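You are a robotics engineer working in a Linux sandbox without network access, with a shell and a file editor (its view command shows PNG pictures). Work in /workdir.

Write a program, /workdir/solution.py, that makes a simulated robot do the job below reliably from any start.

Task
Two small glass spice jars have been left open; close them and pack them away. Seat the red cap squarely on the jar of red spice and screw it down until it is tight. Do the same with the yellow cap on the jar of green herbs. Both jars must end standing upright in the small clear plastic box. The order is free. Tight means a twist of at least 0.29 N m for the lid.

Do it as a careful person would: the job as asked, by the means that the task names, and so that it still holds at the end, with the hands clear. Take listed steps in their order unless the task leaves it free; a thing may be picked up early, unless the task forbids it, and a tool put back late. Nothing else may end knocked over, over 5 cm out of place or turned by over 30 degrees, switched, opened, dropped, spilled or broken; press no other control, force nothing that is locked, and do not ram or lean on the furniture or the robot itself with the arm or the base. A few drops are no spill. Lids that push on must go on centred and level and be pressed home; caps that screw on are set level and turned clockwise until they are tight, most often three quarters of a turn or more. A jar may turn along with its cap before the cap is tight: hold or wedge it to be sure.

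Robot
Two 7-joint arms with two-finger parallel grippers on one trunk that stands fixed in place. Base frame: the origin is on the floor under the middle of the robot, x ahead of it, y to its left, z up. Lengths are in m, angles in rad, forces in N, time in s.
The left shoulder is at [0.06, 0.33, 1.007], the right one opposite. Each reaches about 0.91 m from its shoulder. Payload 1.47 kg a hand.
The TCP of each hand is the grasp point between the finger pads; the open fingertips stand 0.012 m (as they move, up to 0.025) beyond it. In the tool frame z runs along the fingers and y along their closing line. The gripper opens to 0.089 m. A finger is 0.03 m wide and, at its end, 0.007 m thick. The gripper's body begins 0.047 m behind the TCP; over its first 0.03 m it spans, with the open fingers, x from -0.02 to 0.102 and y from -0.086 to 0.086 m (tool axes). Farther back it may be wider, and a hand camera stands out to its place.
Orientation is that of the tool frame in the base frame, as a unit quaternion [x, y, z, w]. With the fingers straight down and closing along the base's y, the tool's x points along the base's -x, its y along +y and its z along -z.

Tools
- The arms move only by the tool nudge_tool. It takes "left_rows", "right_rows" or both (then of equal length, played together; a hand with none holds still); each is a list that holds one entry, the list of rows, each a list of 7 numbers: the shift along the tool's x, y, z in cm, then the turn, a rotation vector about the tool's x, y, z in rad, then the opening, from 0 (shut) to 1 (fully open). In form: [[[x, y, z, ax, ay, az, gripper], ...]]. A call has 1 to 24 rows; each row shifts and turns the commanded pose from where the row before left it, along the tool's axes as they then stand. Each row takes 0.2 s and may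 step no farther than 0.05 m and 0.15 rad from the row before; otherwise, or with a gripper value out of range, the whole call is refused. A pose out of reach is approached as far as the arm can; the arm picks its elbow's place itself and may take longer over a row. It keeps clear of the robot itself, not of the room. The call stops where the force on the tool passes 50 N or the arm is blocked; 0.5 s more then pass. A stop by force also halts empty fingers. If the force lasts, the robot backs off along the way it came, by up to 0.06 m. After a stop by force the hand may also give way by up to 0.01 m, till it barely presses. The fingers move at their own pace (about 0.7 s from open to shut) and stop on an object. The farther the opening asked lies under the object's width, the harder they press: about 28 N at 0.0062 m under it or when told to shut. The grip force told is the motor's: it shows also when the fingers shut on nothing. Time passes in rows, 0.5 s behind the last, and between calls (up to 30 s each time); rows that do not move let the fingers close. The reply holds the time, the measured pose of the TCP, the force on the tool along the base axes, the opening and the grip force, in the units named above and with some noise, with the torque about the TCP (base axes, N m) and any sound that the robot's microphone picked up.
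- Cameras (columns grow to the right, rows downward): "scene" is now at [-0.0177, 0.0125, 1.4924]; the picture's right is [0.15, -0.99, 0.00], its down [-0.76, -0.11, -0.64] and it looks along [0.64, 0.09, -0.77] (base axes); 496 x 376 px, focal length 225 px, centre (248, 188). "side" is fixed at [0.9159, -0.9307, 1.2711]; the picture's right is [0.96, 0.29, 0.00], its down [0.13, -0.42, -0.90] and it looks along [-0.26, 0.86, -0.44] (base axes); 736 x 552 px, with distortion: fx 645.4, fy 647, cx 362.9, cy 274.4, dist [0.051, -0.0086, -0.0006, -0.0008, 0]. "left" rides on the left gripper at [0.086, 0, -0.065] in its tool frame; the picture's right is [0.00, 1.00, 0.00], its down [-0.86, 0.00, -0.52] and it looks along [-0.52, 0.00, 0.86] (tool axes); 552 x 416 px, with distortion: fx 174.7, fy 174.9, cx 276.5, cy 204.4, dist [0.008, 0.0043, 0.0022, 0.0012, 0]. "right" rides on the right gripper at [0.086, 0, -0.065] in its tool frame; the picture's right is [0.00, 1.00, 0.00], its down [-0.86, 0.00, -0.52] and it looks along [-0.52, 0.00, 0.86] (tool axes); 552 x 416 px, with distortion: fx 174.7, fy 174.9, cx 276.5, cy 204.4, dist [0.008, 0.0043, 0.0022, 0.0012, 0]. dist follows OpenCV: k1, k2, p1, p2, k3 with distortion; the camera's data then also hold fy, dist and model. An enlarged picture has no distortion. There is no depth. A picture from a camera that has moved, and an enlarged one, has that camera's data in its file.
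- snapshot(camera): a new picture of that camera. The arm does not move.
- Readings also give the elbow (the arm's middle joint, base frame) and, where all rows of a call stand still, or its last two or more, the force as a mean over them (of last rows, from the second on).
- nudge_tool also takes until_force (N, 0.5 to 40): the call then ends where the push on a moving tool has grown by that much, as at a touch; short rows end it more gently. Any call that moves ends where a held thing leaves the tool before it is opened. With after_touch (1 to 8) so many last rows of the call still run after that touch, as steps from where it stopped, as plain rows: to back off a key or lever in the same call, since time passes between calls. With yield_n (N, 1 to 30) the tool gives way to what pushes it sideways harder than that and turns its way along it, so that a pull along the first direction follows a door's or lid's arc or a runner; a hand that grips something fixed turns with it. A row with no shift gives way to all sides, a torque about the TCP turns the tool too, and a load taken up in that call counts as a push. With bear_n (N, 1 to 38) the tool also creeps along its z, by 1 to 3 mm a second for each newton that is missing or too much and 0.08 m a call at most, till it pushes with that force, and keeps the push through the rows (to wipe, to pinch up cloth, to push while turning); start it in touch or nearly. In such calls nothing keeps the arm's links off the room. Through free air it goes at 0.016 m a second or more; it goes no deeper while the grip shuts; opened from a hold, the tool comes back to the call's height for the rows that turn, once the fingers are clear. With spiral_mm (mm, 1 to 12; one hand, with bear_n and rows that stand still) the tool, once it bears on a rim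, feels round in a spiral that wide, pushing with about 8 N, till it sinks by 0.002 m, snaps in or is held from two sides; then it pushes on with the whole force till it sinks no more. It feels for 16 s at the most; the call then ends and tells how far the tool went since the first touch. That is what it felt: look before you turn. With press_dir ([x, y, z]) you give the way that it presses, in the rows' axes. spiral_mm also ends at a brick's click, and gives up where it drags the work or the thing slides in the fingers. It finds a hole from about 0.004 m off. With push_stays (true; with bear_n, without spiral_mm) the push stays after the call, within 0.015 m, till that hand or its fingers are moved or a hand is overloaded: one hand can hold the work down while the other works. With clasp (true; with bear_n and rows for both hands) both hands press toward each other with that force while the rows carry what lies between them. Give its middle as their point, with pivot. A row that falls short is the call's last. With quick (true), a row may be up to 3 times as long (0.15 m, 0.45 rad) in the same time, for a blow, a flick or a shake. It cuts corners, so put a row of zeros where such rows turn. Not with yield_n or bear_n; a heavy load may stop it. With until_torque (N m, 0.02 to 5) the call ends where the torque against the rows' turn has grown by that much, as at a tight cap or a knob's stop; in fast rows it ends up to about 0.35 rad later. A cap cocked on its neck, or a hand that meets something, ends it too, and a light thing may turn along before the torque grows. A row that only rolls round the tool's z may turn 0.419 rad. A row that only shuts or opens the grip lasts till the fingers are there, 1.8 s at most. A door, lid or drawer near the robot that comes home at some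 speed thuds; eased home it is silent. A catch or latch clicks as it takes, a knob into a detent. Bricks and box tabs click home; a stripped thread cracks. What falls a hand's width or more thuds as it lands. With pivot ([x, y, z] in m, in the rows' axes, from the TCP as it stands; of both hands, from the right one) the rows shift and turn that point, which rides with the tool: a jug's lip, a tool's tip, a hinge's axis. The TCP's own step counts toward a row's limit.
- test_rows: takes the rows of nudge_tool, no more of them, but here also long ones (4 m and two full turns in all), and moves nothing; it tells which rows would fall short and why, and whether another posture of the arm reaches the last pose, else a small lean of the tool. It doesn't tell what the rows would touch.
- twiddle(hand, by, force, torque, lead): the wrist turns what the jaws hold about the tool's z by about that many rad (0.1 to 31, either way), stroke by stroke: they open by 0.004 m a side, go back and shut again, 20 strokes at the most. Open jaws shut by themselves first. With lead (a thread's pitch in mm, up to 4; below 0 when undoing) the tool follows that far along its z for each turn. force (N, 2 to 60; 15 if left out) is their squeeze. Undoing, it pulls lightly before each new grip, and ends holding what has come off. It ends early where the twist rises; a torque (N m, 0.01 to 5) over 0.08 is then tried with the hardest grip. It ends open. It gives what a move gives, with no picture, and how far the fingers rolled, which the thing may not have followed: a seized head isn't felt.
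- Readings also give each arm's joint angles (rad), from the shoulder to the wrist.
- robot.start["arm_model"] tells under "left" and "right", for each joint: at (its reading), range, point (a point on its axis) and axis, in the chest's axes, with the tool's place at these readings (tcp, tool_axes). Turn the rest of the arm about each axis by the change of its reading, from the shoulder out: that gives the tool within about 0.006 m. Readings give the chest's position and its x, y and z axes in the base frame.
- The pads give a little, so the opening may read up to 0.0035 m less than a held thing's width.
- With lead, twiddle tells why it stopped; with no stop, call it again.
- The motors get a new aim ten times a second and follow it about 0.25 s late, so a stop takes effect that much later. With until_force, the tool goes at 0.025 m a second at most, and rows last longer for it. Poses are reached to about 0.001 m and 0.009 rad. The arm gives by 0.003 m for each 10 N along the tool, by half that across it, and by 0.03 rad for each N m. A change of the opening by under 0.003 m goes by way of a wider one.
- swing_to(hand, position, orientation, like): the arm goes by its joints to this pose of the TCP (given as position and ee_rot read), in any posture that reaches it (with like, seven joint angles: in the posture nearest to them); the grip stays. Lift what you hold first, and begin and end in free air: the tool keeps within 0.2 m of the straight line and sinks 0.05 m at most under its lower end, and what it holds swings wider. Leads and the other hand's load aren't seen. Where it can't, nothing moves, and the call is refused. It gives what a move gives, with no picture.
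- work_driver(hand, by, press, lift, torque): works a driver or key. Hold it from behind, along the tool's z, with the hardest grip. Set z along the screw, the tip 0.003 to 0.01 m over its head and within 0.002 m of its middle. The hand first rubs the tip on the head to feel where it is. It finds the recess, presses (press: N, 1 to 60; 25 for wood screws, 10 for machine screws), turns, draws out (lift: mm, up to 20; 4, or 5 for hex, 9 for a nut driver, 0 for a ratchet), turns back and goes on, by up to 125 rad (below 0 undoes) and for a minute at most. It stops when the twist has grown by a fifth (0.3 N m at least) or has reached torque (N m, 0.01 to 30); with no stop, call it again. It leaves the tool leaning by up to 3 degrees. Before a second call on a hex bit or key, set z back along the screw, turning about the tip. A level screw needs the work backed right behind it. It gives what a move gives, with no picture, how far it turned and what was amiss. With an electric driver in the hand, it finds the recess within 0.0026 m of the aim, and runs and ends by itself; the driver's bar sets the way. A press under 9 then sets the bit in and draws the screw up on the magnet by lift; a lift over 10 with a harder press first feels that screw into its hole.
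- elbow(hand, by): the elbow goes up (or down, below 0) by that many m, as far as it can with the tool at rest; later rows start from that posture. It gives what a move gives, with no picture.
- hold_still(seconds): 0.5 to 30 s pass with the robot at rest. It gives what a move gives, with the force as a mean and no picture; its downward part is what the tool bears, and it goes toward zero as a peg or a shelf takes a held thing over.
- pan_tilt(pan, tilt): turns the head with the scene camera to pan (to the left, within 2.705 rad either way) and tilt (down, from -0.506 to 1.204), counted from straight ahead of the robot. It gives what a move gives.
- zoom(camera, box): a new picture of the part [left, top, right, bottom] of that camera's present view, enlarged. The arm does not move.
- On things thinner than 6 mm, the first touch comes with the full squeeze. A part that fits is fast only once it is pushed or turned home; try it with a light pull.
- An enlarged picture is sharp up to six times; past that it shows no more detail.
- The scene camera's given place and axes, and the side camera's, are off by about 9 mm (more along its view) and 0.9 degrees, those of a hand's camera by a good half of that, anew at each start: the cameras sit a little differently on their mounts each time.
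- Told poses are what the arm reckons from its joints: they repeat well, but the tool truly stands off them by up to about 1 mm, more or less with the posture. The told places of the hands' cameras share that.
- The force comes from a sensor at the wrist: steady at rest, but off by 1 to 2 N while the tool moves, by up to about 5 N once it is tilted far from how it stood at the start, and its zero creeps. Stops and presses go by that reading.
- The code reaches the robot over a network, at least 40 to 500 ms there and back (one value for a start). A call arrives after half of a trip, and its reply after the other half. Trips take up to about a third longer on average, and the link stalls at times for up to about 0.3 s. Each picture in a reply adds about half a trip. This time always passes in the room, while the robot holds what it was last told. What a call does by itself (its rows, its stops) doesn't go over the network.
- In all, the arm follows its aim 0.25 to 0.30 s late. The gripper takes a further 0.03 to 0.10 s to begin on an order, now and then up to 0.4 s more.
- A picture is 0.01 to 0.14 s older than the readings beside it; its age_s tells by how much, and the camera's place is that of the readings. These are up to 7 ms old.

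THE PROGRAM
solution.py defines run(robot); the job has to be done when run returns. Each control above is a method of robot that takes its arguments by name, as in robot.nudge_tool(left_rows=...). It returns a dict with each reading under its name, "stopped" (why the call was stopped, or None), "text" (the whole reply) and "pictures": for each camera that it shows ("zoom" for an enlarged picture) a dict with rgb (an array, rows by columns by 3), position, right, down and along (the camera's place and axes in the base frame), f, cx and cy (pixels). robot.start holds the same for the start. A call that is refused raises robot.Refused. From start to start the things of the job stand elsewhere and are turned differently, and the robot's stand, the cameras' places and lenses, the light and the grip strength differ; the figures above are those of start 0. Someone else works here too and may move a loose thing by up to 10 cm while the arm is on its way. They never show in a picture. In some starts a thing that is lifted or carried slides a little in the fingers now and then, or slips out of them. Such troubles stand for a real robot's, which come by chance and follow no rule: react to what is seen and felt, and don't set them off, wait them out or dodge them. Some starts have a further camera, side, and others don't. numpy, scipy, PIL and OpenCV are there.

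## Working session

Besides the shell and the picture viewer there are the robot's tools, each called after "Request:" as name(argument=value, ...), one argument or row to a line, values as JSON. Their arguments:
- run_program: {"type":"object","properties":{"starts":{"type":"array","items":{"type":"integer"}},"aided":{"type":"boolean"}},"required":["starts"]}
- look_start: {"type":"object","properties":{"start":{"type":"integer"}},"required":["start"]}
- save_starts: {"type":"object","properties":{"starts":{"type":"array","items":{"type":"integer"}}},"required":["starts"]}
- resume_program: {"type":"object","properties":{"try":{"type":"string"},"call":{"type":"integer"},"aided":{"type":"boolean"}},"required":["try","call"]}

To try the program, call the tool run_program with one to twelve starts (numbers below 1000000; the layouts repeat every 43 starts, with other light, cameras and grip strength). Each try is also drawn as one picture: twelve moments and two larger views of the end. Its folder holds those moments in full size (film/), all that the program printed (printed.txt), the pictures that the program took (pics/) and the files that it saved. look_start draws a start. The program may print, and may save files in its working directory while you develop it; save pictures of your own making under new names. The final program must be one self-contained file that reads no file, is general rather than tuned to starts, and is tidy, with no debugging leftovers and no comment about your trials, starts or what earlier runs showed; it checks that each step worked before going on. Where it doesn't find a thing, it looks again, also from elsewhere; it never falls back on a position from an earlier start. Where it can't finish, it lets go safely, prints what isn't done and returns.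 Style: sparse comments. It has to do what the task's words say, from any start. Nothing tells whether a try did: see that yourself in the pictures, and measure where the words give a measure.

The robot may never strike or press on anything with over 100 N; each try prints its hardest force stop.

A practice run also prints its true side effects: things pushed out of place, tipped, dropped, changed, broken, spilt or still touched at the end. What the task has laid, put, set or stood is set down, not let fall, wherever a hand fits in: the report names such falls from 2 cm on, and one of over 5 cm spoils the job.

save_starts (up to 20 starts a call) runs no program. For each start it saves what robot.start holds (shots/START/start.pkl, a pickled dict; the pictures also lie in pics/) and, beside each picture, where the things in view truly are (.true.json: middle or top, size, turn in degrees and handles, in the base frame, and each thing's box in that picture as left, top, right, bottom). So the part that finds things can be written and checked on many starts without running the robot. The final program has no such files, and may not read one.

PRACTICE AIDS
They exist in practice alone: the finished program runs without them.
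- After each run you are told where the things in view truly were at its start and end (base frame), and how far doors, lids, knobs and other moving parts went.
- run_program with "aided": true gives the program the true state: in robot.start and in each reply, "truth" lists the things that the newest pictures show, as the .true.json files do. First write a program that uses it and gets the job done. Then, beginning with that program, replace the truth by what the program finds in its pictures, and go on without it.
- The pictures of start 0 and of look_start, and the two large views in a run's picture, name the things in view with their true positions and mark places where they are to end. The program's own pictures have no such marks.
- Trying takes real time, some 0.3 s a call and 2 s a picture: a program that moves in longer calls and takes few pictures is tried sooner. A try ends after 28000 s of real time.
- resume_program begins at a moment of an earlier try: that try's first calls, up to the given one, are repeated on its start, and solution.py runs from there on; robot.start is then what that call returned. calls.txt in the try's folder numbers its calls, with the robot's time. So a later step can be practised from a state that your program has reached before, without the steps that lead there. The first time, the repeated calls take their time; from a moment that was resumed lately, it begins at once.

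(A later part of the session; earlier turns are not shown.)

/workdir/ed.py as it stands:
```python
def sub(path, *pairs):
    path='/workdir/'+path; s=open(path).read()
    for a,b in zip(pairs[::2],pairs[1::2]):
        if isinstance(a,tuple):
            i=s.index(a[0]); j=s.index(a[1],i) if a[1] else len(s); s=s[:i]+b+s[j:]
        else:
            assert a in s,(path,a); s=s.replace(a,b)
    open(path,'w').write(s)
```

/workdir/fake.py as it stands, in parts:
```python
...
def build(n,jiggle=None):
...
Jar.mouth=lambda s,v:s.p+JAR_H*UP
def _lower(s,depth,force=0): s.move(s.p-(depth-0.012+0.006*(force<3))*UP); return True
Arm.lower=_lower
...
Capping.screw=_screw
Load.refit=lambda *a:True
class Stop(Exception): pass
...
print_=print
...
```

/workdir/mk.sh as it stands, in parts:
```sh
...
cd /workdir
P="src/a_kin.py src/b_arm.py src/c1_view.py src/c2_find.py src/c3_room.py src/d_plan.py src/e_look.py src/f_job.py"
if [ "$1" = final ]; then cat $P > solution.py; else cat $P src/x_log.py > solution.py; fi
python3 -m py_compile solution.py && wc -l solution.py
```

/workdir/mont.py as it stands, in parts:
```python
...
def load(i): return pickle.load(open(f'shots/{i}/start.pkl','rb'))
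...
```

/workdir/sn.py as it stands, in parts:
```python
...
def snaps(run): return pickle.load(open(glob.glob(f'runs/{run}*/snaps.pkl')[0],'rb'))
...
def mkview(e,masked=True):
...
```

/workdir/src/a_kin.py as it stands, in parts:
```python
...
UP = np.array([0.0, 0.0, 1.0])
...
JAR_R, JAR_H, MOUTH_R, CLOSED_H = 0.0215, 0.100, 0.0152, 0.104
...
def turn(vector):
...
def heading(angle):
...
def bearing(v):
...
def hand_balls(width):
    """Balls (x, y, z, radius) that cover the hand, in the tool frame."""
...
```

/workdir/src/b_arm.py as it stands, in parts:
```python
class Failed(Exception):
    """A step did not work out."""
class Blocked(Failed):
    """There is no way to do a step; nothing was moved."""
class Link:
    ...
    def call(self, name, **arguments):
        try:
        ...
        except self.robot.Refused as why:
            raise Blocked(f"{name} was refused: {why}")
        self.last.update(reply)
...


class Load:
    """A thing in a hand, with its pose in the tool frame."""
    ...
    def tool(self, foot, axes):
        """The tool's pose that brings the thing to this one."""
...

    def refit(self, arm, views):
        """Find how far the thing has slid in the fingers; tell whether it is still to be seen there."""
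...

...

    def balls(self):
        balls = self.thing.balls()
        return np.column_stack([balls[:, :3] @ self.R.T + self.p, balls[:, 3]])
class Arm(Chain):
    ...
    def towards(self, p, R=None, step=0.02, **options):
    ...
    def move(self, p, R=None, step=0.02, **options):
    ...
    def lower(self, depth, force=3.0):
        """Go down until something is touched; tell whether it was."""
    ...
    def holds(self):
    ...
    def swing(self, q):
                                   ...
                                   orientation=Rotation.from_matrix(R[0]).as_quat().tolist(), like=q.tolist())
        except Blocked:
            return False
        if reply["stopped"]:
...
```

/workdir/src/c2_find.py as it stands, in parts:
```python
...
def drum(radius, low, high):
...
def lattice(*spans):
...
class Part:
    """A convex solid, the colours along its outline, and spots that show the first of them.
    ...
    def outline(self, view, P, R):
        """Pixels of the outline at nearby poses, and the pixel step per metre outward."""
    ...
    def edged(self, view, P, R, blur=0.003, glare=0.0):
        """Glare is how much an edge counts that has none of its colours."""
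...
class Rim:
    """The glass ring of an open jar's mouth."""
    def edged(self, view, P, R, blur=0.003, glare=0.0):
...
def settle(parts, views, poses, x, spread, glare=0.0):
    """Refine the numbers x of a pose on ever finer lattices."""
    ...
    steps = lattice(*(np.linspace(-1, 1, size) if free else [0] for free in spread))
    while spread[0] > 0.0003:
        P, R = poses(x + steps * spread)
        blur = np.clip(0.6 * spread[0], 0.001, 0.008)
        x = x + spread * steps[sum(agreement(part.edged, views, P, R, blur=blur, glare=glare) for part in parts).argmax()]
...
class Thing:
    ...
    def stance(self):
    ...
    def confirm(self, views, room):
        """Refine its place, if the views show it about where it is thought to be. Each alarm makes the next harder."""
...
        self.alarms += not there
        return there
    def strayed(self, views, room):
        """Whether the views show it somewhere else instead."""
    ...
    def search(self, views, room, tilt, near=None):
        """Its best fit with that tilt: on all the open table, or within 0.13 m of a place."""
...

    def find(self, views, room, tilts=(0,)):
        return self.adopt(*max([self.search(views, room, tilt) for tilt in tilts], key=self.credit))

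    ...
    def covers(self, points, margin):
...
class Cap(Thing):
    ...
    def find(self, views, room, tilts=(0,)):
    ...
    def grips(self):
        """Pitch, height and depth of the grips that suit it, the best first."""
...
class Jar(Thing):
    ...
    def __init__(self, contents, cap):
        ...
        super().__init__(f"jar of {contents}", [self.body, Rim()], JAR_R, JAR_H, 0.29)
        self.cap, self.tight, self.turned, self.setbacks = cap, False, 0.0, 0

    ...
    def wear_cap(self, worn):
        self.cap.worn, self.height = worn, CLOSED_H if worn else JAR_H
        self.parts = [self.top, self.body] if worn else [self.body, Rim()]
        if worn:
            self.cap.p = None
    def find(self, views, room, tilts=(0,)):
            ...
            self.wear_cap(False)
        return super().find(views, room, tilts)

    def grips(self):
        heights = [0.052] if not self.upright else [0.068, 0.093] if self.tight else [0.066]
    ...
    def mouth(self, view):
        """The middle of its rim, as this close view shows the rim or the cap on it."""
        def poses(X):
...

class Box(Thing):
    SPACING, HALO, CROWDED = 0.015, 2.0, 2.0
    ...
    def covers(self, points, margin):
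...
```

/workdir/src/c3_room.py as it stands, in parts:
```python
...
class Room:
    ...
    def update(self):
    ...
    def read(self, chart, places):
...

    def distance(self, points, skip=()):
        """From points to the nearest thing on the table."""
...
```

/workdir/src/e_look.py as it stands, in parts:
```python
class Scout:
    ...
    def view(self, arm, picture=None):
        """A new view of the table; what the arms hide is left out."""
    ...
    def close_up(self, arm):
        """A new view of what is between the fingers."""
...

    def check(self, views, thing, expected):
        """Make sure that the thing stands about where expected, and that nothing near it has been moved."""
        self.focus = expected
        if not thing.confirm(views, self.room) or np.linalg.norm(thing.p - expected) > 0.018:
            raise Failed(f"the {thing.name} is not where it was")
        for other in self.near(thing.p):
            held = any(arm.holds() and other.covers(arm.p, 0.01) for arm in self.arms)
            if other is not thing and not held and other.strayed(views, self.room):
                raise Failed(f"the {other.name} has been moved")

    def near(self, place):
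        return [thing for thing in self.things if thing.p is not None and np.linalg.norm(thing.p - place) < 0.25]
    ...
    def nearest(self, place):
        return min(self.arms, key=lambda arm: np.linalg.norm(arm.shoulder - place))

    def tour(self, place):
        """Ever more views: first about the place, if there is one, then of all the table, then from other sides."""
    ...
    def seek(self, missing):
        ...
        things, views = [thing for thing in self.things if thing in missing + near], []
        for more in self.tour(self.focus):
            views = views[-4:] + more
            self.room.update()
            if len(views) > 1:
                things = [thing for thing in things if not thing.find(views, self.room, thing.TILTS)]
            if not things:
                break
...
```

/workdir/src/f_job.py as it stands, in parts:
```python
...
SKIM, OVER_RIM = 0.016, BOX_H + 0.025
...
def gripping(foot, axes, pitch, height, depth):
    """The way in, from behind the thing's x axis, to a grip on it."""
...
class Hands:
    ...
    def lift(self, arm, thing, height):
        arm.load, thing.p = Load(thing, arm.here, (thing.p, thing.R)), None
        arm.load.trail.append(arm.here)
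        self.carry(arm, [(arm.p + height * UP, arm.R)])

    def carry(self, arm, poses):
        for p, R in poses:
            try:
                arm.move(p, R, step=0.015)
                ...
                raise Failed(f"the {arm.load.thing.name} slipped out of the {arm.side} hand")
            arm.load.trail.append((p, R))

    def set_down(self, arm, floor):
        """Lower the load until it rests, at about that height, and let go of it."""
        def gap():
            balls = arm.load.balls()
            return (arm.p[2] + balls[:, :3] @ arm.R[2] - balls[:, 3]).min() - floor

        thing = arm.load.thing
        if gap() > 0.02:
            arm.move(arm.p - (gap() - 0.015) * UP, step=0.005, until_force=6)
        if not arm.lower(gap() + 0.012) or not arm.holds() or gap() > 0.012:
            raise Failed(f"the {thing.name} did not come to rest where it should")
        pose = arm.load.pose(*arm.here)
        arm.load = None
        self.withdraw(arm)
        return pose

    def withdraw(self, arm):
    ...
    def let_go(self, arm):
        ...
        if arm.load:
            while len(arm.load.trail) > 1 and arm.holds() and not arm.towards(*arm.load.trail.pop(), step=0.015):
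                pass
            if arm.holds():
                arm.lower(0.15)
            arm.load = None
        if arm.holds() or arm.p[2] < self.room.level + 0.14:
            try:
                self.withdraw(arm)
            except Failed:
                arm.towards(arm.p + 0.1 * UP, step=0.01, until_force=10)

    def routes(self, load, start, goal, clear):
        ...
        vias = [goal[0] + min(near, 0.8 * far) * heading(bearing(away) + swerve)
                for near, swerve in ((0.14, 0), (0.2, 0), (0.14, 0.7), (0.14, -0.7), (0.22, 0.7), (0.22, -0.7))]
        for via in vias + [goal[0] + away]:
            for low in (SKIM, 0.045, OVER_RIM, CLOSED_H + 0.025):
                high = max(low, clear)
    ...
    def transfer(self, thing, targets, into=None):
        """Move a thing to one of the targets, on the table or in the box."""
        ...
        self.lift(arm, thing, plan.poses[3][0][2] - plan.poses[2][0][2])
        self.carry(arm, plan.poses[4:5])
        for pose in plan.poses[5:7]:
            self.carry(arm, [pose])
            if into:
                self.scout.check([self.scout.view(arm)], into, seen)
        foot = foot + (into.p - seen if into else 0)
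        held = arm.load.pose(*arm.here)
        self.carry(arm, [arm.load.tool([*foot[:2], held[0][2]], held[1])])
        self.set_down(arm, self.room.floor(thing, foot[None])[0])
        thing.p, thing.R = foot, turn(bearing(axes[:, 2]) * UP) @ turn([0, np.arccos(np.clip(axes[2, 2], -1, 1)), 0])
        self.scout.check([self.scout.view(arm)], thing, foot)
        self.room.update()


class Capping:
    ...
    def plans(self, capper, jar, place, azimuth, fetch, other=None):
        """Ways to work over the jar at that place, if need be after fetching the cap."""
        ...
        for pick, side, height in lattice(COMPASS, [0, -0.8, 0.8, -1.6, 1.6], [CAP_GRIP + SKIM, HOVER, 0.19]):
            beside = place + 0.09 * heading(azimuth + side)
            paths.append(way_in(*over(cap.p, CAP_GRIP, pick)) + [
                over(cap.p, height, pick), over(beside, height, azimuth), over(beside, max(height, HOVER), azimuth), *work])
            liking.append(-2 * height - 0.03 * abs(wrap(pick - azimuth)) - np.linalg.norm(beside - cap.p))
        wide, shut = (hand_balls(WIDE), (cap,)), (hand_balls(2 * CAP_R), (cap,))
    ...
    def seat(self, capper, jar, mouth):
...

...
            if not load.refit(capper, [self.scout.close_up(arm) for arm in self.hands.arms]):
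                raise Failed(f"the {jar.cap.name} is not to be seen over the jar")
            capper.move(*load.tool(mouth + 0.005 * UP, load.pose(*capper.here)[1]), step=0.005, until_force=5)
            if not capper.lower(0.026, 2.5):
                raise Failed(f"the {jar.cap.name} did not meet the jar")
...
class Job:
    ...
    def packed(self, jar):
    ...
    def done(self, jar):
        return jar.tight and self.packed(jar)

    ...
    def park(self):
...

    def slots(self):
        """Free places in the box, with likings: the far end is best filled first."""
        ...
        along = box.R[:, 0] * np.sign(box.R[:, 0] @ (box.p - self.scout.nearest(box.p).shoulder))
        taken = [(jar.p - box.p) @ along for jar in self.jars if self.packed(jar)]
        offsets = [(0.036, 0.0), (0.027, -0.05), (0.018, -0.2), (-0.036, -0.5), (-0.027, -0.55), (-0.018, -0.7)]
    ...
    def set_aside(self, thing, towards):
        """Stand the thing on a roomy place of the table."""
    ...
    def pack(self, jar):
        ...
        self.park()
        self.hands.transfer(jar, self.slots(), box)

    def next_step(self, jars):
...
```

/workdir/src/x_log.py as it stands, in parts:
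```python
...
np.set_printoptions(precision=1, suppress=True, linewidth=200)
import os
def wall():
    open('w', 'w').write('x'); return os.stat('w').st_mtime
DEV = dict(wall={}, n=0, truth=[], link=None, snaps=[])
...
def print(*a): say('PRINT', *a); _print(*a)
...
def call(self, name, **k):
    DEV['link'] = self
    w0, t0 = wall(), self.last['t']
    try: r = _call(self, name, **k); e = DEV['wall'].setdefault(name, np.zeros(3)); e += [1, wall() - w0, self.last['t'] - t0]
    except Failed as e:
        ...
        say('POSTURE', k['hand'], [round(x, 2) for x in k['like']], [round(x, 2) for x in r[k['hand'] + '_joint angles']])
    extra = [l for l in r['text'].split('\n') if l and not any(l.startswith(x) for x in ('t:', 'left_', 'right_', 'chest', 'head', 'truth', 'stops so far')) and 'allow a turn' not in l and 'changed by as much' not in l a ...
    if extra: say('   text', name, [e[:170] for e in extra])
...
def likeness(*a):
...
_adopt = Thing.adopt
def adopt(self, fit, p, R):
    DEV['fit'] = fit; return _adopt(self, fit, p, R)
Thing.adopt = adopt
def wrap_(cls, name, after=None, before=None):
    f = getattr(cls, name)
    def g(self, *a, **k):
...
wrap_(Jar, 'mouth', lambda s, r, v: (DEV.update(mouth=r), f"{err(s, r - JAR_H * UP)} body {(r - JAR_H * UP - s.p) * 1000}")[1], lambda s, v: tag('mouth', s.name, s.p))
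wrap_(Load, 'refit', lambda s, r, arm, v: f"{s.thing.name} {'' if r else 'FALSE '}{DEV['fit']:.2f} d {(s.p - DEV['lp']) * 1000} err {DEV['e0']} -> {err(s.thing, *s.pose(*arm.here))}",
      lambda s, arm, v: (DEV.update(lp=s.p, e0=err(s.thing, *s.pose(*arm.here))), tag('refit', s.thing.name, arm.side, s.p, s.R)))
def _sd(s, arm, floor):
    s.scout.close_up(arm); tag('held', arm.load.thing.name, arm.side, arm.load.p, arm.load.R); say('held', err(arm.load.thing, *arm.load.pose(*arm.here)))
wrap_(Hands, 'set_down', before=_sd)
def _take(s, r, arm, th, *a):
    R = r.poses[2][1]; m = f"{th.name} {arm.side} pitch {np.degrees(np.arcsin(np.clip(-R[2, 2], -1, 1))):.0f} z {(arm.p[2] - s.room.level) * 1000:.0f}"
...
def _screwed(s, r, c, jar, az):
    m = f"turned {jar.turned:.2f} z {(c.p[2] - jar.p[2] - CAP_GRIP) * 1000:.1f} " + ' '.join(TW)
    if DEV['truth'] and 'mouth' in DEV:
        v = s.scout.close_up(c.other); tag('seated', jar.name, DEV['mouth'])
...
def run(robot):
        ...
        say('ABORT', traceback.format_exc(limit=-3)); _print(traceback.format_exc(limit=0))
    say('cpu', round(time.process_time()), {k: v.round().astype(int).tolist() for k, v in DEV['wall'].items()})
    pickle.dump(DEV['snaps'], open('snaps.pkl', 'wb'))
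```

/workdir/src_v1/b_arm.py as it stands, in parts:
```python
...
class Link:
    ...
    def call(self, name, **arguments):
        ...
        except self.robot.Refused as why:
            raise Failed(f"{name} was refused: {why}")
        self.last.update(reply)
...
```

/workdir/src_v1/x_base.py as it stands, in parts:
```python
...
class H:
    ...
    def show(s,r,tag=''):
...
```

```bash
cd /workdir && cat > t24.py <<'E'
from sn import *
np.set_printoptions(precision=1,suppress=True,linewidth=220)
S=snaps('022_start0')
for k,e in enumerate(S):
    for side,(q,w,p,R,m,c) in e['state'].items():
        if 0.03<w<0.045 and side==e['side']:
            for t in e['truth']:
                if 'centre' in t and t['name'] in('paprika jar','oregano jar') and np.linalg.norm(t['centre']-p)<0.09:
                    print(k,side,t['name'][:3],(t['centre']-p)@turn(bearing(R[:,2]+0.01*R[:,0])*UP)*1000,t['tilt'],round(w,4),'pitch',round(np.degrees(np.arcsin(-R[2,2]))))
E
python3 t24.py; grep -v "find\|confirm" runs/022_start0/log.txt | cut -c1-150 | sed -n '28,60p'; grep -v "find" runs/022_start27/log.txt | grep "take\|held\|lower\|box"| cut -c1-130
```

```text
12 left pap [13.7 -0.1  1.1] 0 0.0424 pitch 10
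15 left pap [13.8  0.6  1.1] 0 0.0424 pitch 10
16 right pap [ -1.    0.3 -88.6] 0 0.0388 pitch 90
17 left pap [14.1 -0.2  1.1] 0 0.0424 pitch 10
21 right pap [  6.6  -0.2 -50.2] 0 0.0388 pitch 34
22 right pap [  7.   -1.1 -49.5] 0 0.0388 pitch 34
33 right pap [  7.3  -1.6 -49.4] 1 0.0388 pitch 35
34 right pap [  7.5  -0.3 -50.7] 1 0.0388 pitch 34
45 right pap [ -0.5   6.1 -67.5] 8 0.0392 pitch 34
46 right pap [ -1.7   5.9 -67.7] 8 0.0392 pitch 35
56 left ore [ -0.3   0.2 -25.4] 0 0.0424 pitch 90
60 right ore [ 5.7 -0.5  1. ] 0 0.0416 pitch 10
63 left ore [  0.3  -1.7 -87.4] 0 0.0392 pitch 90
64 right ore [ 5.7 -0.4  1. ] 0 0.0416 pitch 10
65 right ore [5.5 0.  0.7] 0 0.0416 pitch 10
69 right ore [  9.1  -1.4 -48.1] 0 0.0396 pitch 35
70 right ore [  8.3  -1.7 -49.3] 1 0.0396 pitch 34
79 right ore [  7.1  -1.4 -49.2] 1 0.0392 pitch 35
80 right ore [  7.1   0.  -50. ] 1 0.0392 pitch 34
89 right ore [  9.4  -0.1 -46.9] 1 0.0388 pitch 24
90 right ore [  8.8  -0.1 -47. ] 1 0.0388 pitch 24
99 right ore [  8.1   0.1 -49.1] 0 0.0392 pitch 34
100 right ore [  7.7  -0.6 -49.1] 0 0.0392 pitch 34
109 right ore [  7.8  -1.5 -48.9] 0 0.0396 pitch 34
110 right ore [  8.   -1.  -49.4] 1 0.0396 pitch 34
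[ 912 #332 s62] take yellow cap left pitch 90 z 27 ease 0.43 w 0.0392 F 27.3 force [-0.8  0.5  0.1] 
[ 921 #338 s64] refit yellow cap 0.80 d [ 0.  -1.1  0. ] err [ 0.1 -0.3 -1.4] tilt 1/0 -> [-0.3  0.8 -1.4] tilt 1/0 
[ 926 #340 s64] lower True z 115.2 
[ 926 #340 s64] seat z 88.7 force [-0.7  0.4  0.2] err [-0.1  0.2 -0.6] tilt 0/0 
[ 984 #373 s65] screw turned 4.51 z 85.0 54:0.00 -14:0.03 54:0.00 -14:0.03 54:0.01 -14:0.04 54:-0.01 11:-0.20 6:0.28 4:0.32 2:0.34 1:0.37 | cap-mouth 
[1059 #393 s68] take jar of herbs right pitch 34 z 99 move 76cm lift 5 ease 0.80 w 0.0396 F 26.6 force [-0.1 -0.1  2. ] 
[1076 #400 s70] PRINT Looking again: the box is not where it was.
[1102 #407 s70] lower True z 99.4 
[1214 #444 s78] take jar of herbs right pitch 34 z 99 move 76cm lift 5 ease 0.90 w 0.0392 F 28.0 force [0.3 0.1 1.6] 
[1233 #451 s80] PRINT Looking again: the box is not where it was.
[1258 #458 s80] lower True z 99.4 
[1325 #488 s86] POSTURE right [0.71, 1.41, -2.54, 1.9, 0.93, 2.36, -0.51] [1.03, 1.18, -2.42, 1.95, 0.79, 2.09, -0.27]
[1380 #499 s88] take jar of herbs right pitch 24 z 98 move 77cm lift 5 ease 0.78 w 0.0388 F 27.9 force [-0.2 -0.1  0.5] 
[1397 #506 s90] PRINT Looking again: the box is not where it was.
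[1420 #513 s90] lower True z 97.8 
[1529 #547 s98] take jar of herbs right pitch 34 z 99 move 76cm lift 5 ease 0.81 w 0.0392 F 27.5 force [-0.7 -0.5  2.2] 
[1548 #554 s100] PRINT Looking again: the box is not where it was.
[1573 #561 s100] lower True z 99.5 
[1683 #597 s108] take jar of herbs right pitch 34 z 99 move 76cm lift 5 ease 0.82 w 0.0396 F 27.6 force [-0.7 -0.1  1.7] 
[1700 #604 s110] PRINT Stopping: the box is not where it was.
[1723 #611 s110] lower True z 99.3 
[1734 #616 s110] PRINT Not done: the jar of spice does not stand in the box.
[1734 #616 s110] PRINT Not done: the jar of herbs does not stand in the box.
[1734 #616 s110] cpu 590 {'swing_to': [230, 980, 656], 'snapshot': [111, 203, 0], 'nudge_tool': [249, 2092, 1044], 'hold_still': [26, 90, 34]}
[  94 #45 s11] take jar of spice left pitch 10 z 49 ease 1.00 w 0.0411 F 20.5 force [ 0.  -0.2  2.5] 
[ 110 #53 s14] take red cap right pitch 90 z 27 ease 0.88 w 0.0393 F 20.5 force [0.3 0.  0.2] 
[ 120 #61 s16] lower True z 126.5 
[ 126 #62 s16]    text nudge_tool ['the right tool went since the first touch: [-0.004, 0.0005, -0.0116]', 'stopped in row 2 (righ
[ 199 #110 s18] confirm box 0.71 [-2.1 -0.4] yaw -0.1 
[ 235 #118 s20] take jar of spice right pitch 90 z 103 move 29cm lift 2 ease 0.97 w 0.0384 F 21.0 force [-0.3  0.6  0.3] 
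[ 241 #122 s21] confirm box 0.68 [-1.2  0.6] yaw -0.1 
[ 244 #124 s22] confirm box 0.62 [-0.3 -0.7] yaw -0.7 
[ 245 #126 s23] held [-1.1  0.3 -1.5] tilt 1/0
[ 251 #128 s23] lower True z 106.8 
[ 278 #141 s26] take jar of herbs right pitch 10 z 50 ease 1.00 w 0.042 F 21.0 force [-0.9 -1.5  5.1] 
[ 293 #149 s29] take yellow cap left pitch 90 z 27 ease 0.95 w 0.0388 F 21.0 force [ 0.  -0.1  0. ] 
[ 305 #157 s31] lower True z 114.8 
[ 379 #204 s33] confirm box 0.62 [-2.5 -0. ] yaw 0.2 
[ 417 #212 s35] take jar of herbs right pitch 66 z 102 move 52cm lift 2 ease 0.69 w 0.0388 F 21.1 force [-1.1  0.   0.5] 
[ 428 #218 s36] confirm box 0.58 [-2.5  0.4] yaw -0.8 
[ 430 #220 s37] confirm box 0.64 [-3.7 -0.9] yaw -0.4 
[ 432 #222 s38] held [-1.4 -0.3 -1.4] tilt 1/0
[ 438 #224 s38] lower True z 105.5 
[ 453 #234 s41] confirm box 0.67 [-2.3 -0.3] yaw -0.4 
```

```bash
cd /workdir && python3 - <<'E'
from ed import sub
sub('src/b_arm.py',
'''            raise Blocked(f"{name} was refused: {why}")''','''            raise Failed(f"{name} was refused: {why}")''',
'''        except Blocked:
            return False''','''        except Failed:
            return False''',
('    def refit(self, arm, views):','    def balls(self):'),
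'''    def refit(self, arm, views, spread):
        """Find how far the thing has slid in the fingers, within a spread along its own axes."""
        p, R = self.pose(*arm.here)

        def poses(X):
            return p + X @ R.T, np.tile(R, (len(X), 1, 1))

        parts = self.thing.parts[:1]
        x = settle(parts, views, poses, np.zeros(3), spread, glare=0.7)
        if likeness(parts, views, *poses(x[None])) < 0.6 * self.thing.least:
            raise Failed(f"the {self.thing.name} does not sit in the {arm.side} hand as it was taken")
        x *= np.abs(x) > 0.003
        self.p = self.p + self.R @ x
        return np.linalg.norm(x)

''')
sub('src/c2_find.py',
'''    while spread[0] > 0.0003:''','''    while spread.max(initial=0, where=np.arange(len(x)) < 2) > 0.0003:''' if 0 else '''    while spread[0] > 0.0003:''',
'''    def adopt(self, fit, p, R):
        if fit > self.least:
            self.p, self.R = p, R
        return fit > self.least
''','''    def adopt(self, fit, p, R, demand=1.0):
        if fit > demand * self.least:
            self.p, self.R = p, R
        return fit > demand * self.least

    def shown(self, views):
        """The share of its outline that the best of the views can show."""
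        return max((self.parts[0].edged(view, self.p[None], self.R[None])[1][0] for view in views), default=0)
''',
'''        fit, p, R = self.fit(views, room, self.stance())
        there = self.adopt(fit * 1.2 ** min(self.alarms, 2), p, R)
''','''        there = self.adopt(*self.fit(views, room, self.stance()), 0.85 ** min(self.alarms, 2))
''',
'''    def find(self, views, room, tilts=(0,)):
        return self.adopt(*max([self.search(views, room, tilt) for tilt in tilts], key=self.credit))''',
'''    def find(self, views, room, tilts=(0,), demand=1.0):
        return self.adopt(*max([self.search(views, room, tilt) for tilt in tilts], key=self.credit), demand)''',
'''    def find(self, views, room, tilts=(0,)):
        return self.worn or super().find(views, room, tilts)''','''    def find(self, views, room, *options):
        return self.worn or super().find(views, room, *options)''',
'''    def find(self, views, room, tilts=(0,)):
        """A cap''','''    def find(self, views, room, *options):
        """A cap''',
'''        return super().find(views, room, tilts)

''','''        return super().find(views, room, *options)

''',
'''        self.cap, self.tight, self.turned, self.setbacks = cap, False, 0.0, 0''','''        self.cap, self.tight, self.stowed, self.turned, self.setbacks = cap, False, False, 0.0, 0''',
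'''        self.cap.worn, self.height = worn, CLOSED_H if worn else JAR_H
        self.parts = [self.top, self.body] if worn else [self.body, Rim()]
''','''        self.cap.worn = worn
        self.parts, self.height, self.least = ([self.top, self.body], CLOSED_H, 0.36) if worn else ([self.body, Rim()], JAR_H, 0.29)
''',
('''        """The middle of its rim''','''class Box'''),
'''        """The middle of its rim in this close view, by the outline of the cap or of the neck, which is full of lines."""
        span = np.arange(-0.008, 0.0081, 0.0005)
        P = self.p + lattice(span, span, [0])
        R = np.tile(np.eye(3), (len(P), 1, 1))
        if self.capped:
            fit = self.top.edged(view, P, R, 0.0015, 0.7)[0]
        else:
            slope = np.linalg.norm(np.gradient(view.tint, axis=(0, 1)), axis=(0, 3))
            lines = cv2.GaussianBlur(slope / (slope + 0.3), (0, 0), 2)
            pixels, outward = Part(drum(0.0175, 0.0895, JAR_H), None, None).outline(view, P, R)
            fit = (view.read(lines, pixels - 0.002 * outward) - view.read(lines, pixels + 0.002 * outward)).mean(1)
        return P[fit.argmax()] + JAR_H * UP


''')
sub('src/e_look.py',
('''    def check(self, views''','''    def near(self'''),
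'''    def check(self, views, thing, expected):
        """Make sure that the thing stands about where expected, and that nothing near it has been moved."""
        self.focus = expected
        if thing.shown(views) > 0.5 and not (thing.confirm(views, self.room) and np.linalg.norm(thing.p - expected) < 0.018):
            raise Failed(f"the {thing.name} is not where it was")
        for other in self.near(thing.p):
            if not any(arm.holds() and other.covers(arm.p, 0.01) for arm in self.arms) and other.strayed(views, self.room):
                raise Failed(f"the {other.name} has been moved")

''',
'''        for more in self.tour(self.focus):
            views = views[-4:] + more
            self.room.update()
            if len(views) > 1:
                things = [thing for thing in things if not thing.find(views, self.room, thing.TILTS)]
''','''        for more, demand in zip(self.tour(self.focus), (1.3, 1.2, 1.15, 1.1, 1.05, 1.0)):
            views += more
            self.room.update()
            if len(views) > 1:
                things = [thing for thing in things if not thing.find(views, self.room, thing.TILTS, demand)]
''')
sub('src/f_job.py',
'''        arm.load.trail.append(arm.here)
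        self.carry(arm, [(arm.p + height * UP, arm.R)])
''','''        arm.load.trail = [arm.here]
        self.carry(arm, [(arm.p + height * UP, arm.R)])
''',
'''    def carry(self, arm, poses):
        for p, R in poses:''','''    def carry(self, arm, poses):
        """The trail leads back to the last place where the load was just over the table."""
        for p, R in poses:''',
'''            arm.load.trail.append((p, R))
''','''            low = arm.load.bottom(p, R) < self.room.level + SKIM + 0.006
            arm.load.trail = arm.load.trail * int(not low) + [(p, R)]
''',
'''            balls = arm.load.balls()
            return (arm.p[2] + balls[:, :3] @ arm.R[2] - balls[:, 3]).min() - floor
''','''            return arm.load.bottom(*arm.here) - floor
''',
'''        if gap() > 0.02:
            arm.move(arm.p - (gap() - 0.015) * UP, step=0.005, until_force=6)
        if not arm.lower(gap() + 0.012) or not arm.holds() or gap() > 0.012:
            raise Failed(f"the {thing.name} did not come to rest where it should")
        pose = arm.load.pose(*arm.here)
        arm.load = None
        self.withdraw(arm)
        return pose
''','''        touched = gap() > 0.02 and arm.towards(arm.p - (gap() - 0.015) * UP, step=0.004, until_force=4)
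        if not (touched or arm.lower(gap() + 0.012)) or not arm.holds() or gap() > 0.02:
            raise Failed(f"the {thing.name} did not come to rest where it should")
        arm.load = None
        self.withdraw(arm)
''',
'''            while len(arm.load.trail) > 1 and arm.holds() and not arm.towards(*arm.load.trail.pop(), step=0.015):
                pass
            if arm.holds():
                arm.lower(0.15)
            arm.load = None
''','''            while arm.load.trail and arm.holds():
                p, R = arm.load.trail.pop()
                if arm.towards(p, R, step=0.012, until_force=3 if p[2] < arm.p[2] - 0.005 else None):
                    break
            else:
                if arm.holds():
                    arm.lower(0.15)
            arm.load, self.scout.focus = None, np.append(arm.p[:2], self.room.level)
''',
'''                for near, swerve in ((0.14, 0), (0.2, 0), (0.14, 0.7), (0.14, -0.7), (0.22, 0.7), (0.22, -0.7))]
        for via in vias + [goal[0] + away]:
''','''                for near, swerve in ((0.11, 0), (0.15, 0), (0.2, 0), (0.12, 0.7), (0.12, -0.7), (0.22, 0.7), (0.22, -0.7))]
        for via in [via for via in vias if self.room.inland(via)] + [goal[0] + away]:
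''',
('''        self.carry(arm, plan.poses[4:5])''','''        self.set_down(arm'''),
'''        self.carry(arm, plan.poses[4:5])
        if self.slid(arm) > 0.006:
            raise Failed(f"the {thing.name} has slid in the {arm.side} hand")
        for pose in plan.poses[5:7]:
            self.carry(arm, [pose])
            if into:
                self.scout.check([self.scout.view(arm)], into, seen)
        self.slid(arm)
        if into and np.linalg.norm(into.p - seen) > 0.005:
            foot = foot + into.p - seen
        held = arm.load.pose(*arm.here)
        self.carry(arm, [arm.load.tool([*foot[:2], held[0][2]], held[1])])
''',
'''    def set_down(self, arm, floor):''','''    def slid(self, arm):
        upward = np.abs(arm.load.pose(*arm.here)[1][2])
        return arm.load.refit(arm, [self.scout.close_up(arm)], 0.002 + 0.014 * upward)

    def set_down(self, arm, floor):''',
'''            beside = place + 0.09 * heading(azimuth + side)
''','''            beside = place + 0.09 * heading(azimuth + side)
            if not self.room.inland(beside):
                beside = cap.p
''',
('''        for width in (5, 6, 4, 8):''','''            if not capper.lower('''),
'''        for shift, width in ((0, 5), (0.004, 5), (-0.004, 5), (0, 8)):
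            load.refit(capper, [self.scout.close_up(arm) for arm in self.hands.arms], [0.008, 0.008, 0.008])
            aim = mouth + shift * capper.R[:, 0] + 0.005 * UP
            capper.move(*load.tool(aim, load.pose(*capper.here)[1]), step=0.005, until_force=5)
''',
'''        return jar.tight and self.packed(jar)''','''        return jar.tight and jar.stowed and self.packed(jar)''',
'''    def slots(self):''','''    def slots(self, jar):''',
'''        taken = [(jar.p - box.p) @ along for jar in self.jars if self.packed(jar)]''','''        taken = [(other.p - box.p) @ along for other in self.jars if other is not jar and self.packed(other)]''',
'''        self.hands.transfer(jar, self.slots(), box)
''','''        try:
            self.hands.transfer(jar, self.slots(jar), box)
            jar.stowed = True
        except Blocked:
            self.set_aside(jar, (jar.p + box.p) / 2)
''')
sub('src/b_arm.py','''    def balls(self):
        balls = self.thing''','''    def bottom(self, p, R):
        balls = self.balls()
        return (p[2] + balls[:, :3] @ R[2] - balls[:, 3]).min()

    def balls(self):
        balls = self.thing''')
sub('src/c3_room.py','''    def distance(self, points, skip=()):''','''    def inland(self, place):
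        return self.read(self.edge, place[None])[0] > 0.035

    def distance(self, points, skip=()):''')
sub('src/c2_find.py','''    while spread[0] > 0.0003:
        P, R = poses(x + steps * spread)
        blur = np.clip(0.6 * spread[0], 0.001, 0.008)''','''    while (scale := spread[:2].max() if len(x) > 3 else spread.max()) > 0.0003:
        P, R = poses(x + steps * spread)
        blur = np.clip(0.6 * scale, 0.001, 0.008)''')
sub('src/x_log.py',
'''def adopt(self, fit, p, R):
    DEV['fit'] = fit; return _adopt(self, fit, p, R)''','''def adopt(self, fit, *a):
    DEV['fit'] = fit; return _adopt(self, fit, *a)''',
'''lambda s, r, arm, v: f"{s.thing.name} {'' if r else 'FALSE '}''','''lambda s, r, arm, v, sp: f"{s.thing.name} ''',
'''lambda s, arm, v: (DEV.update(lp''','''lambda s, arm, v, sp: (DEV.update(lp''',
('''def _sd(s, arm''','''def _take('''),'',
'''    DEV['link'] = self
''','''    DEV['link'] = self
    if self.last['t'] > LIMIT: raise RuntimeError('dev time limit')
''',
'''import os
''','''import os, resource
LIMIT = 1000
''',
'''round(time.process_time()), {''','''round(time.process_time()), 'MB', resource.getrusage(0).ru_maxrss // 1000, {''',
'''and 'torque grew' not in l''','''and 'torque grew' not in l and 'it sank' not in l''',
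('''    if DEV['truth'] and 'mouth' in DEV:''','''    return m
wrap_(Capping, 'screw\''''),'',
'''round(time.process_time()), 'MB\'''','''round(time.process_time()), 'MB\'''')
sub('fake.py','Load.refit=lambda *a:True','Load.refit=lambda *a:0.0',"depth-0.012+0.006*(force<3)","depth-0.012+0.003*(force<3)")
E
./mk.sh; cat > t25.py <<'E'
from sn import *
np.set_printoptions(precision=1,suppress=True,linewidth=220)
ex=[]
for n,e,T in pickle.load(open('mouths.pkl','rb')):
    j=Jar('spice',Cap('red')); j.p=e['tag'][2]; R=e['state'][e['side']][3]
    ex.append(((j.mouth(mkview(e,False))-T)@turn(bearing(R[:,2])*UP))[:2]*1000)
print(np.array(ex).T)
class A: side='x'
for run in ('022_start0','022_start1','022_start27','017_start6'):
  S=snaps(run)
  for k,e in enumerate(S):
    q,w,p,R,m,c=e['state'][e['side']]
    if 0.03<w<0.045 and p[2]>0.87:
      for t in e['truth']:
        if 'centre' in t and t['name'] in('paprika jar','oregano jar') and np.linalg.norm(t['centre']-p)<0.075:
            j=Jar(*(('spice',Cap('red')) if t['name'][0]=='p' else ('herbs',Cap('yellow')))); j.wear_cap(t['centre'][2]>0.85)
            foot=np.array(t['centre'])-0.05*UP
            if t['tilt']>4: foot=p+R[:,2]*0.01-0.093*UP
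            a=A(); a.here=(p,R); out=[]
            for d in (0,0.008,0.018):
                L=Load(j,(p,R),(foot+d*UP,np.eye(3))); lp=L.p
                try: L.refit(a,[mkview(e,False)],[0.002,0.002,0.016]); out.append((R@(L.p-lp))*1000)
                except Failed: out.append('fail')
            print(run,k,j.name,j.capped,round(np.degrees(np.arcsin(-R[2,2]))),*out)
E
python3 t25.py; OMP_NUM_THREADS=1 timeout 500 python3 fake.py - 0 33
```

```text
1731 solution.py
[[ 0.7  1.5  1.1  0.6 -0.8  1.   0.8 -0.2  0.3  0.2  0.2  0.2 -0.3  0.2  2.7 -2. ]
 [ 1.   0.4  0.8  0.4 -1.1  0.8  1.1 -0.1  1.   1.   1.3  0.2  0.3 -0.1 -0.6  0.2]]
022_start0 21 jar of spice True 34 [0. 0. 0.] [ -0.    0.  -10.9] [ -0.    0.  -20.9]
022_start0 22 jar of spice True 34 [-0.  -0.  -3.6] [  0.    0.  -11.6] [ -0.   -0.  -21.7]
022_start0 33 jar of spice True 35 [0. 0. 0.] [ -0.   -0.  -10.5] [  0.   -0.  -20.7]
022_start0 34 jar of spice True 34 [ 0.  0. -3.] [  0.   0. -11.] [ -0.   -0.  -21.2]
022_start0 45 jar of spice True 34 [ -4.5  -0.  -35.7] [ -4.5  -0.  -35.7] [ -4.4  -0.  -35.7]
022_start0 46 jar of spice True 35 [ -4.5  -0.  -35.7] [-3.2 -0.  -8.5] [ -3.2   0.  -20.6]
022_start0 69 jar of herbs True 35 [0. 0. 0.] [ -0.   -0.  -10.9] [ -0.   -0.  -20.2]
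022_start0 70 jar of herbs True 34 [0. 0. 0.] [ -0.   -0.  -10.2] [ -0.   -0.  -20.6]
022_start0 79 jar of herbs True 35 [0. 0. 0.] [ -0.   -0.  -10.5] [  0.    0.  -17.1]
022_start0 80 jar of herbs True 34 [0. 0. 0.] [  0.    0.  -10.9] [ -0.   -0.  -20.9]
022_start0 89 jar of herbs True 24 [0. 0. 0.] [ 0.   0.  -6.1] [ -0.   -0.  -14.3]
022_start0 90 jar of herbs True 24 [0. 0. 0.] [-0.  -0.  -6.9] [  0.    0.  -15.2]
022_start0 99 jar of herbs True 34 [-0.  -0.  -3.3] [  0.    0.  -11.3] [  0.    0.  -19.7]
022_start0 100 jar of herbs True 34 [ 0.   0.  -3.1] [  0.    0.  -11.1] [  0.    0.  -21.6]
022_start0 109 jar of herbs True 34 [ 0.   3.3 -0. ] [-0.   3.3 -6.8] [ -0.    3.2 -18.7]
022_start0 110 jar of herbs True 34 [0. 0. 0.] [ -0.   -0.  -10.5] [ -0.   -0.  -20.3]
022_start1 20 jar of herbs True 90 [0. 0. 0.] [-0.   0.  -9.7] [ -0.   -0.  -19.4]
022_start1 21 jar of herbs True 90 [ 0.   0.  -3.6] [ -0.   -0.  -10.5] [  0.    0.  -19.9]
022_start1 22 jar of herbs True 90 [-0.   0.  -3.7] [-0.  -0.  -9.5] [  0.    0.  -19.9]
022_start1 110 jar of spice True 90 fail fail fail
022_start1 111 jar of spice True 90 [0. 0. 0.] [ 0. -0. -8.] [  0.    0.  -17.4]
022_start1 112 jar of spice True 90 [0. 0. 0.] [-0.   0.  -8.1] [  0.   -0.  -17.6]
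022_start27 21 jar of spice True 90 [0. 0. 0.] [  0.    0.  -10.5] [ -0.   -0.  -18.5]
022_start27 22 jar of spice True 90 [0. 0. 0.] [-0.   0.  -9.3] [  0.   -0.  -18.1]
022_start27 23 jar of spice True 90 [0. 0. 0.] [-0.  -0.  -9.3] [ -0.    0.  -18.5]
022_start27 36 jar of herbs True 66 [0. 0. 0.] [ -0.   -0.  -11.2] [ -0.   -0.  -21.4]
022_start27 37 jar of herbs True 66 [0. 0. 0.] [-0.  -0.  -8.8] [ -0.   -0.  -19.6]
022_start27 38 jar of herbs True 66 [0. 0. 0.] [-0.  -0.  -8.5] [  0.    0.  -20.2]
017_start6 34 jar of spice True 66 [0. 0. 0.] [ -0.   -0.  -13.1] [ -0.    0.  -22.3]
017_start6 35 jar of spice True 66 [0. 0. 0.] [  0.    0.  -10.2] [ -0.   -0.  -21.8]
017_start6 36 jar of spice True 66 [0. 0. 0.] [-0. -0. -9.] [  0.   -0.  -21.9]
017_start6 49 jar of herbs True 66 [ 0.  -0.  -9.3] [  0.   -0.  -16.6] [  0.   -0.  -24.6]
017_start6 50 jar of herbs True 66 [-0.   0.  -6.6] [ -0.    0.  -14.6] [ -0.    0.  -22.7]
017_start6 51 jar of herbs True 66 [0. 0. 0.] [ -0.    0.  -14.2] [ -0.    0.  -19.7]
 0  spi:l10(1.00) red:r90(1.00) spi:r34h99>60cm^2(0.90) | her:r10(0.53) yel:l90(0.40) her:r49h101>65cm^2(0.67) | 60s
33  her:r10(1.00) yel:l90(0.99) her:r49h101>51cm^2(0.78) | spi:l66h75>16cm^2(1.00) spi:l10(1.00) red:r90(0.81) spi:r90h78>13cm^2(1.00) | spi:r66h77>13cm^2(1.00) | spi:r66h77>4cm^2(1.00) | spi:r66h77>0cm^2(1.00) | spi:r66h77>0cm^2(1.00) | spi:r66h77>0cm^2(1.00) | spi:r66h77>0cm^2(1.00) | spi:r66h77>0cm^2(1.00) | spi:r66h77>0cm^2(1.00) | spi:r66h77>0cm^2(1.00) | spi:r66h77>0cm^2(1.00) | spi:r66h77>0cm^2(1.00) | spi:r66h77>0cm^2(1.00) | spi:r66h77>0cm^2(1.00) | spi:r66h77>0cm^2(1.00) | spi:r66h77>0cm^2(1.00) | spi:r66h77>0cm^2(1.00) | spi:r66h77>0cm^2(1.00) | spi:r66h77>0cm^2(1.00) | spi:r66h77>0cm^2(1.00) | spi:r66h77>0cm^2(1.00) | spi:r66h77>0cm^2(1.00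) | spi:r66h77>0cm^2(1.00) | spi:r66h77>0cm^2(1.00) | spi:r66h77>0cm^2(1.00) | spi:r66h77>0cm^2(1.00) | spi:r66h77>0cm^2(1.00) | spi:r66h77>0cm^2(1.00) | spi:r66h77>0cm^2(1.00) | spi:r66h77>0cm^2(1.00) | spi:r66h77>0cm^2(1.00) | spi:r66h77>0cm^2(1.00) | spi:r66h77>0cm^2(1.00) | spi:r66h77>0cm^2(1.00) | spi:r66h77>0cm^2(1.00) | spi:r66h77>0cm^2(1.00) | 240s
```

```bash
cd /workdir && python3 - <<'E'
from ed import sub
sub('src/c2_find.py','''    while (scale := spread[:2].max() if len(x) > 3 else spread.max()) > 0.0003:
        P, R = poses(x + steps * spread)
        blur = np.clip(0.6 * scale, 0.001, 0.008)''','''    while spread[0] > 0.0003:
        P, R = poses(x + steps * spread)
        blur = np.clip(0.6 * spread[0], 0.001, 0.008)''')
sub('src/b_arm.py',
('    def refit(self, arm, views, spread):','    def bottom('),
'''    def refit(self, arm, views):
        """Follow the thing if it has slid in the fingers."""
        p, R = arm.here

        def poses(X):
            return p + X @ R.T, np.tile(R @ self.R, (len(X), 1, 1))

        x = settle(self.thing.parts, views, poses, self.p, [0.008, 0.003, 0.008], glare=0.7)
        if likeness(self.thing.parts, views, *poses(x[None])) < 0.6 * self.thing.least:
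            raise Failed(f"the {self.thing.name} does not sit in the {arm.side} hand as it was taken")
        self.p = np.where(np.abs(x - self.p) > [0.004, 0, 0.002], x, self.p)

''')
sub('src/f_job.py',
('''    def slid(self, arm):''','''    def set_down('''),
'''    def feel_slide(self, arm):
        """Dip a load that skims the table: if it touches early, it has slid in the fingers."""
        gap = arm.load.bottom(*arm.here) - self.room.level
        if gap < SKIM + 0.006 and arm.lower(gap - 0.006):
            raise Failed(f"the {arm.load.thing.name} has slid in the {arm.side} hand")

''',
'''        if self.slid(arm) > 0.006:
            raise Failed(f"the {thing.name} has slid in the {arm.side} hand")
''','''        if into:
            self.feel_slide(arm)
''',
'''        self.slid(arm)
''','',
'''or gap() > 0.02:
            raise''','''or gap() > 0.025:
            raise''',
''' for arm in self.hands.arms], [0.008, 0.008, 0.008])''',''' for arm in self.hands.arms])''')
sub('src/x_log.py','lambda s, r, arm, v, sp:','lambda s, r, arm, v:','lambda s, arm, v, sp:','lambda s, arm, v:')
sub('fake.py','''def _lower(s,depth,force=0): s.move(s.p-(depth-0.012+0.003*(force<3))*UP); return True''','''Hands.feel_slide=lambda *a:None
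def _lower(s,depth,force=3): s.move(s.p-(depth-0.012+0.003*(force<3))*UP); return True''')
E
cat > t26.py <<'E'
from fake import *
for n in map(int,sys.argv[1:]):
    job=build(n); box=job.box; a,b=job.jars; job.park()
    for j in job.jars: j.wear_cap(True); j.tight=True
    print_(n,'box',box.p,np.degrees(bearing(box.R[:,0])),[round(np.linalg.norm((box.p-r.shoulder)[:2]),3) for r in job.arms],np.degrees(bearing(box.p-job.scout.nearest(box.p).shoulder)))
    along=box.R[:,0]*np.sign(box.R[:,0]@(box.p-job.scout.nearest(box.p).shoulder)); arm=job.scout.nearest(box.p)
    for o1,o2 in ((None,0.036),(None,-0.036),(0.036,-0.036),(-0.036,0.036)):
        keep=a.p
        if o1: a.p=box.p+o1*along+0.004*UP
        out=[]
        for g in b.grips():
            pl=job.hands.planner.plans(arm,[gripping(box.p+o2*along+0.004*UP,turn(y*UP),*g) for y in np.arange(24)*np.pi/12],[(hand_balls(0.053),(b,))]*3)
            out.append(max([p.ease for p in pl],default=0))
        a.p=keep; print_('  ',o1,o2,np.array(out))
E
python3 t26.py 33 0
```

```text
33 box [ 0.94 -0.28  0.76] -15.000000000000002 [np.float64(1.072), np.float64(0.884)] 3.368834288512104
   None 0.036 [0 0 0 0 0 0 0 0 0 0 0 0]
   None -0.036 [0.   0.   0.   0.   0.36 0.78 0.29 0.9  0.27 0.87 0.25 0.85]
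   0.036 -0.036 [0.   0.   0.   0.   0.36 0.75 0.29 0.77 0.27 0.78 0.25 0.77]
   -0.036 0.036 [0 0 0 0 0 0 0 0 0 0 0 0]
0 box [ 0.92 -0.35  0.76] -29.999999999999996 [np.float64(1.092), np.float64(0.857)] -1.0762585195355865
   None 0.036 [0.   0.   0.   0.   0.   0.   0.24 0.79 0.19 0.87 0.08 0.85]
   None -0.036 [0.   0.   0.   0.   0.36 0.87 0.29 0.9  0.27 0.87 0.25 0.85]
   0.036 -0.036 [0.   0.   0.   0.   0.36 0.75 0.29 0.77 0.27 0.78 0.25 0.77]
   -0.036 0.036 [0.   0.   0.   0.   0.   0.   0.   0.26 0.   0.   0.   0.  ]
```

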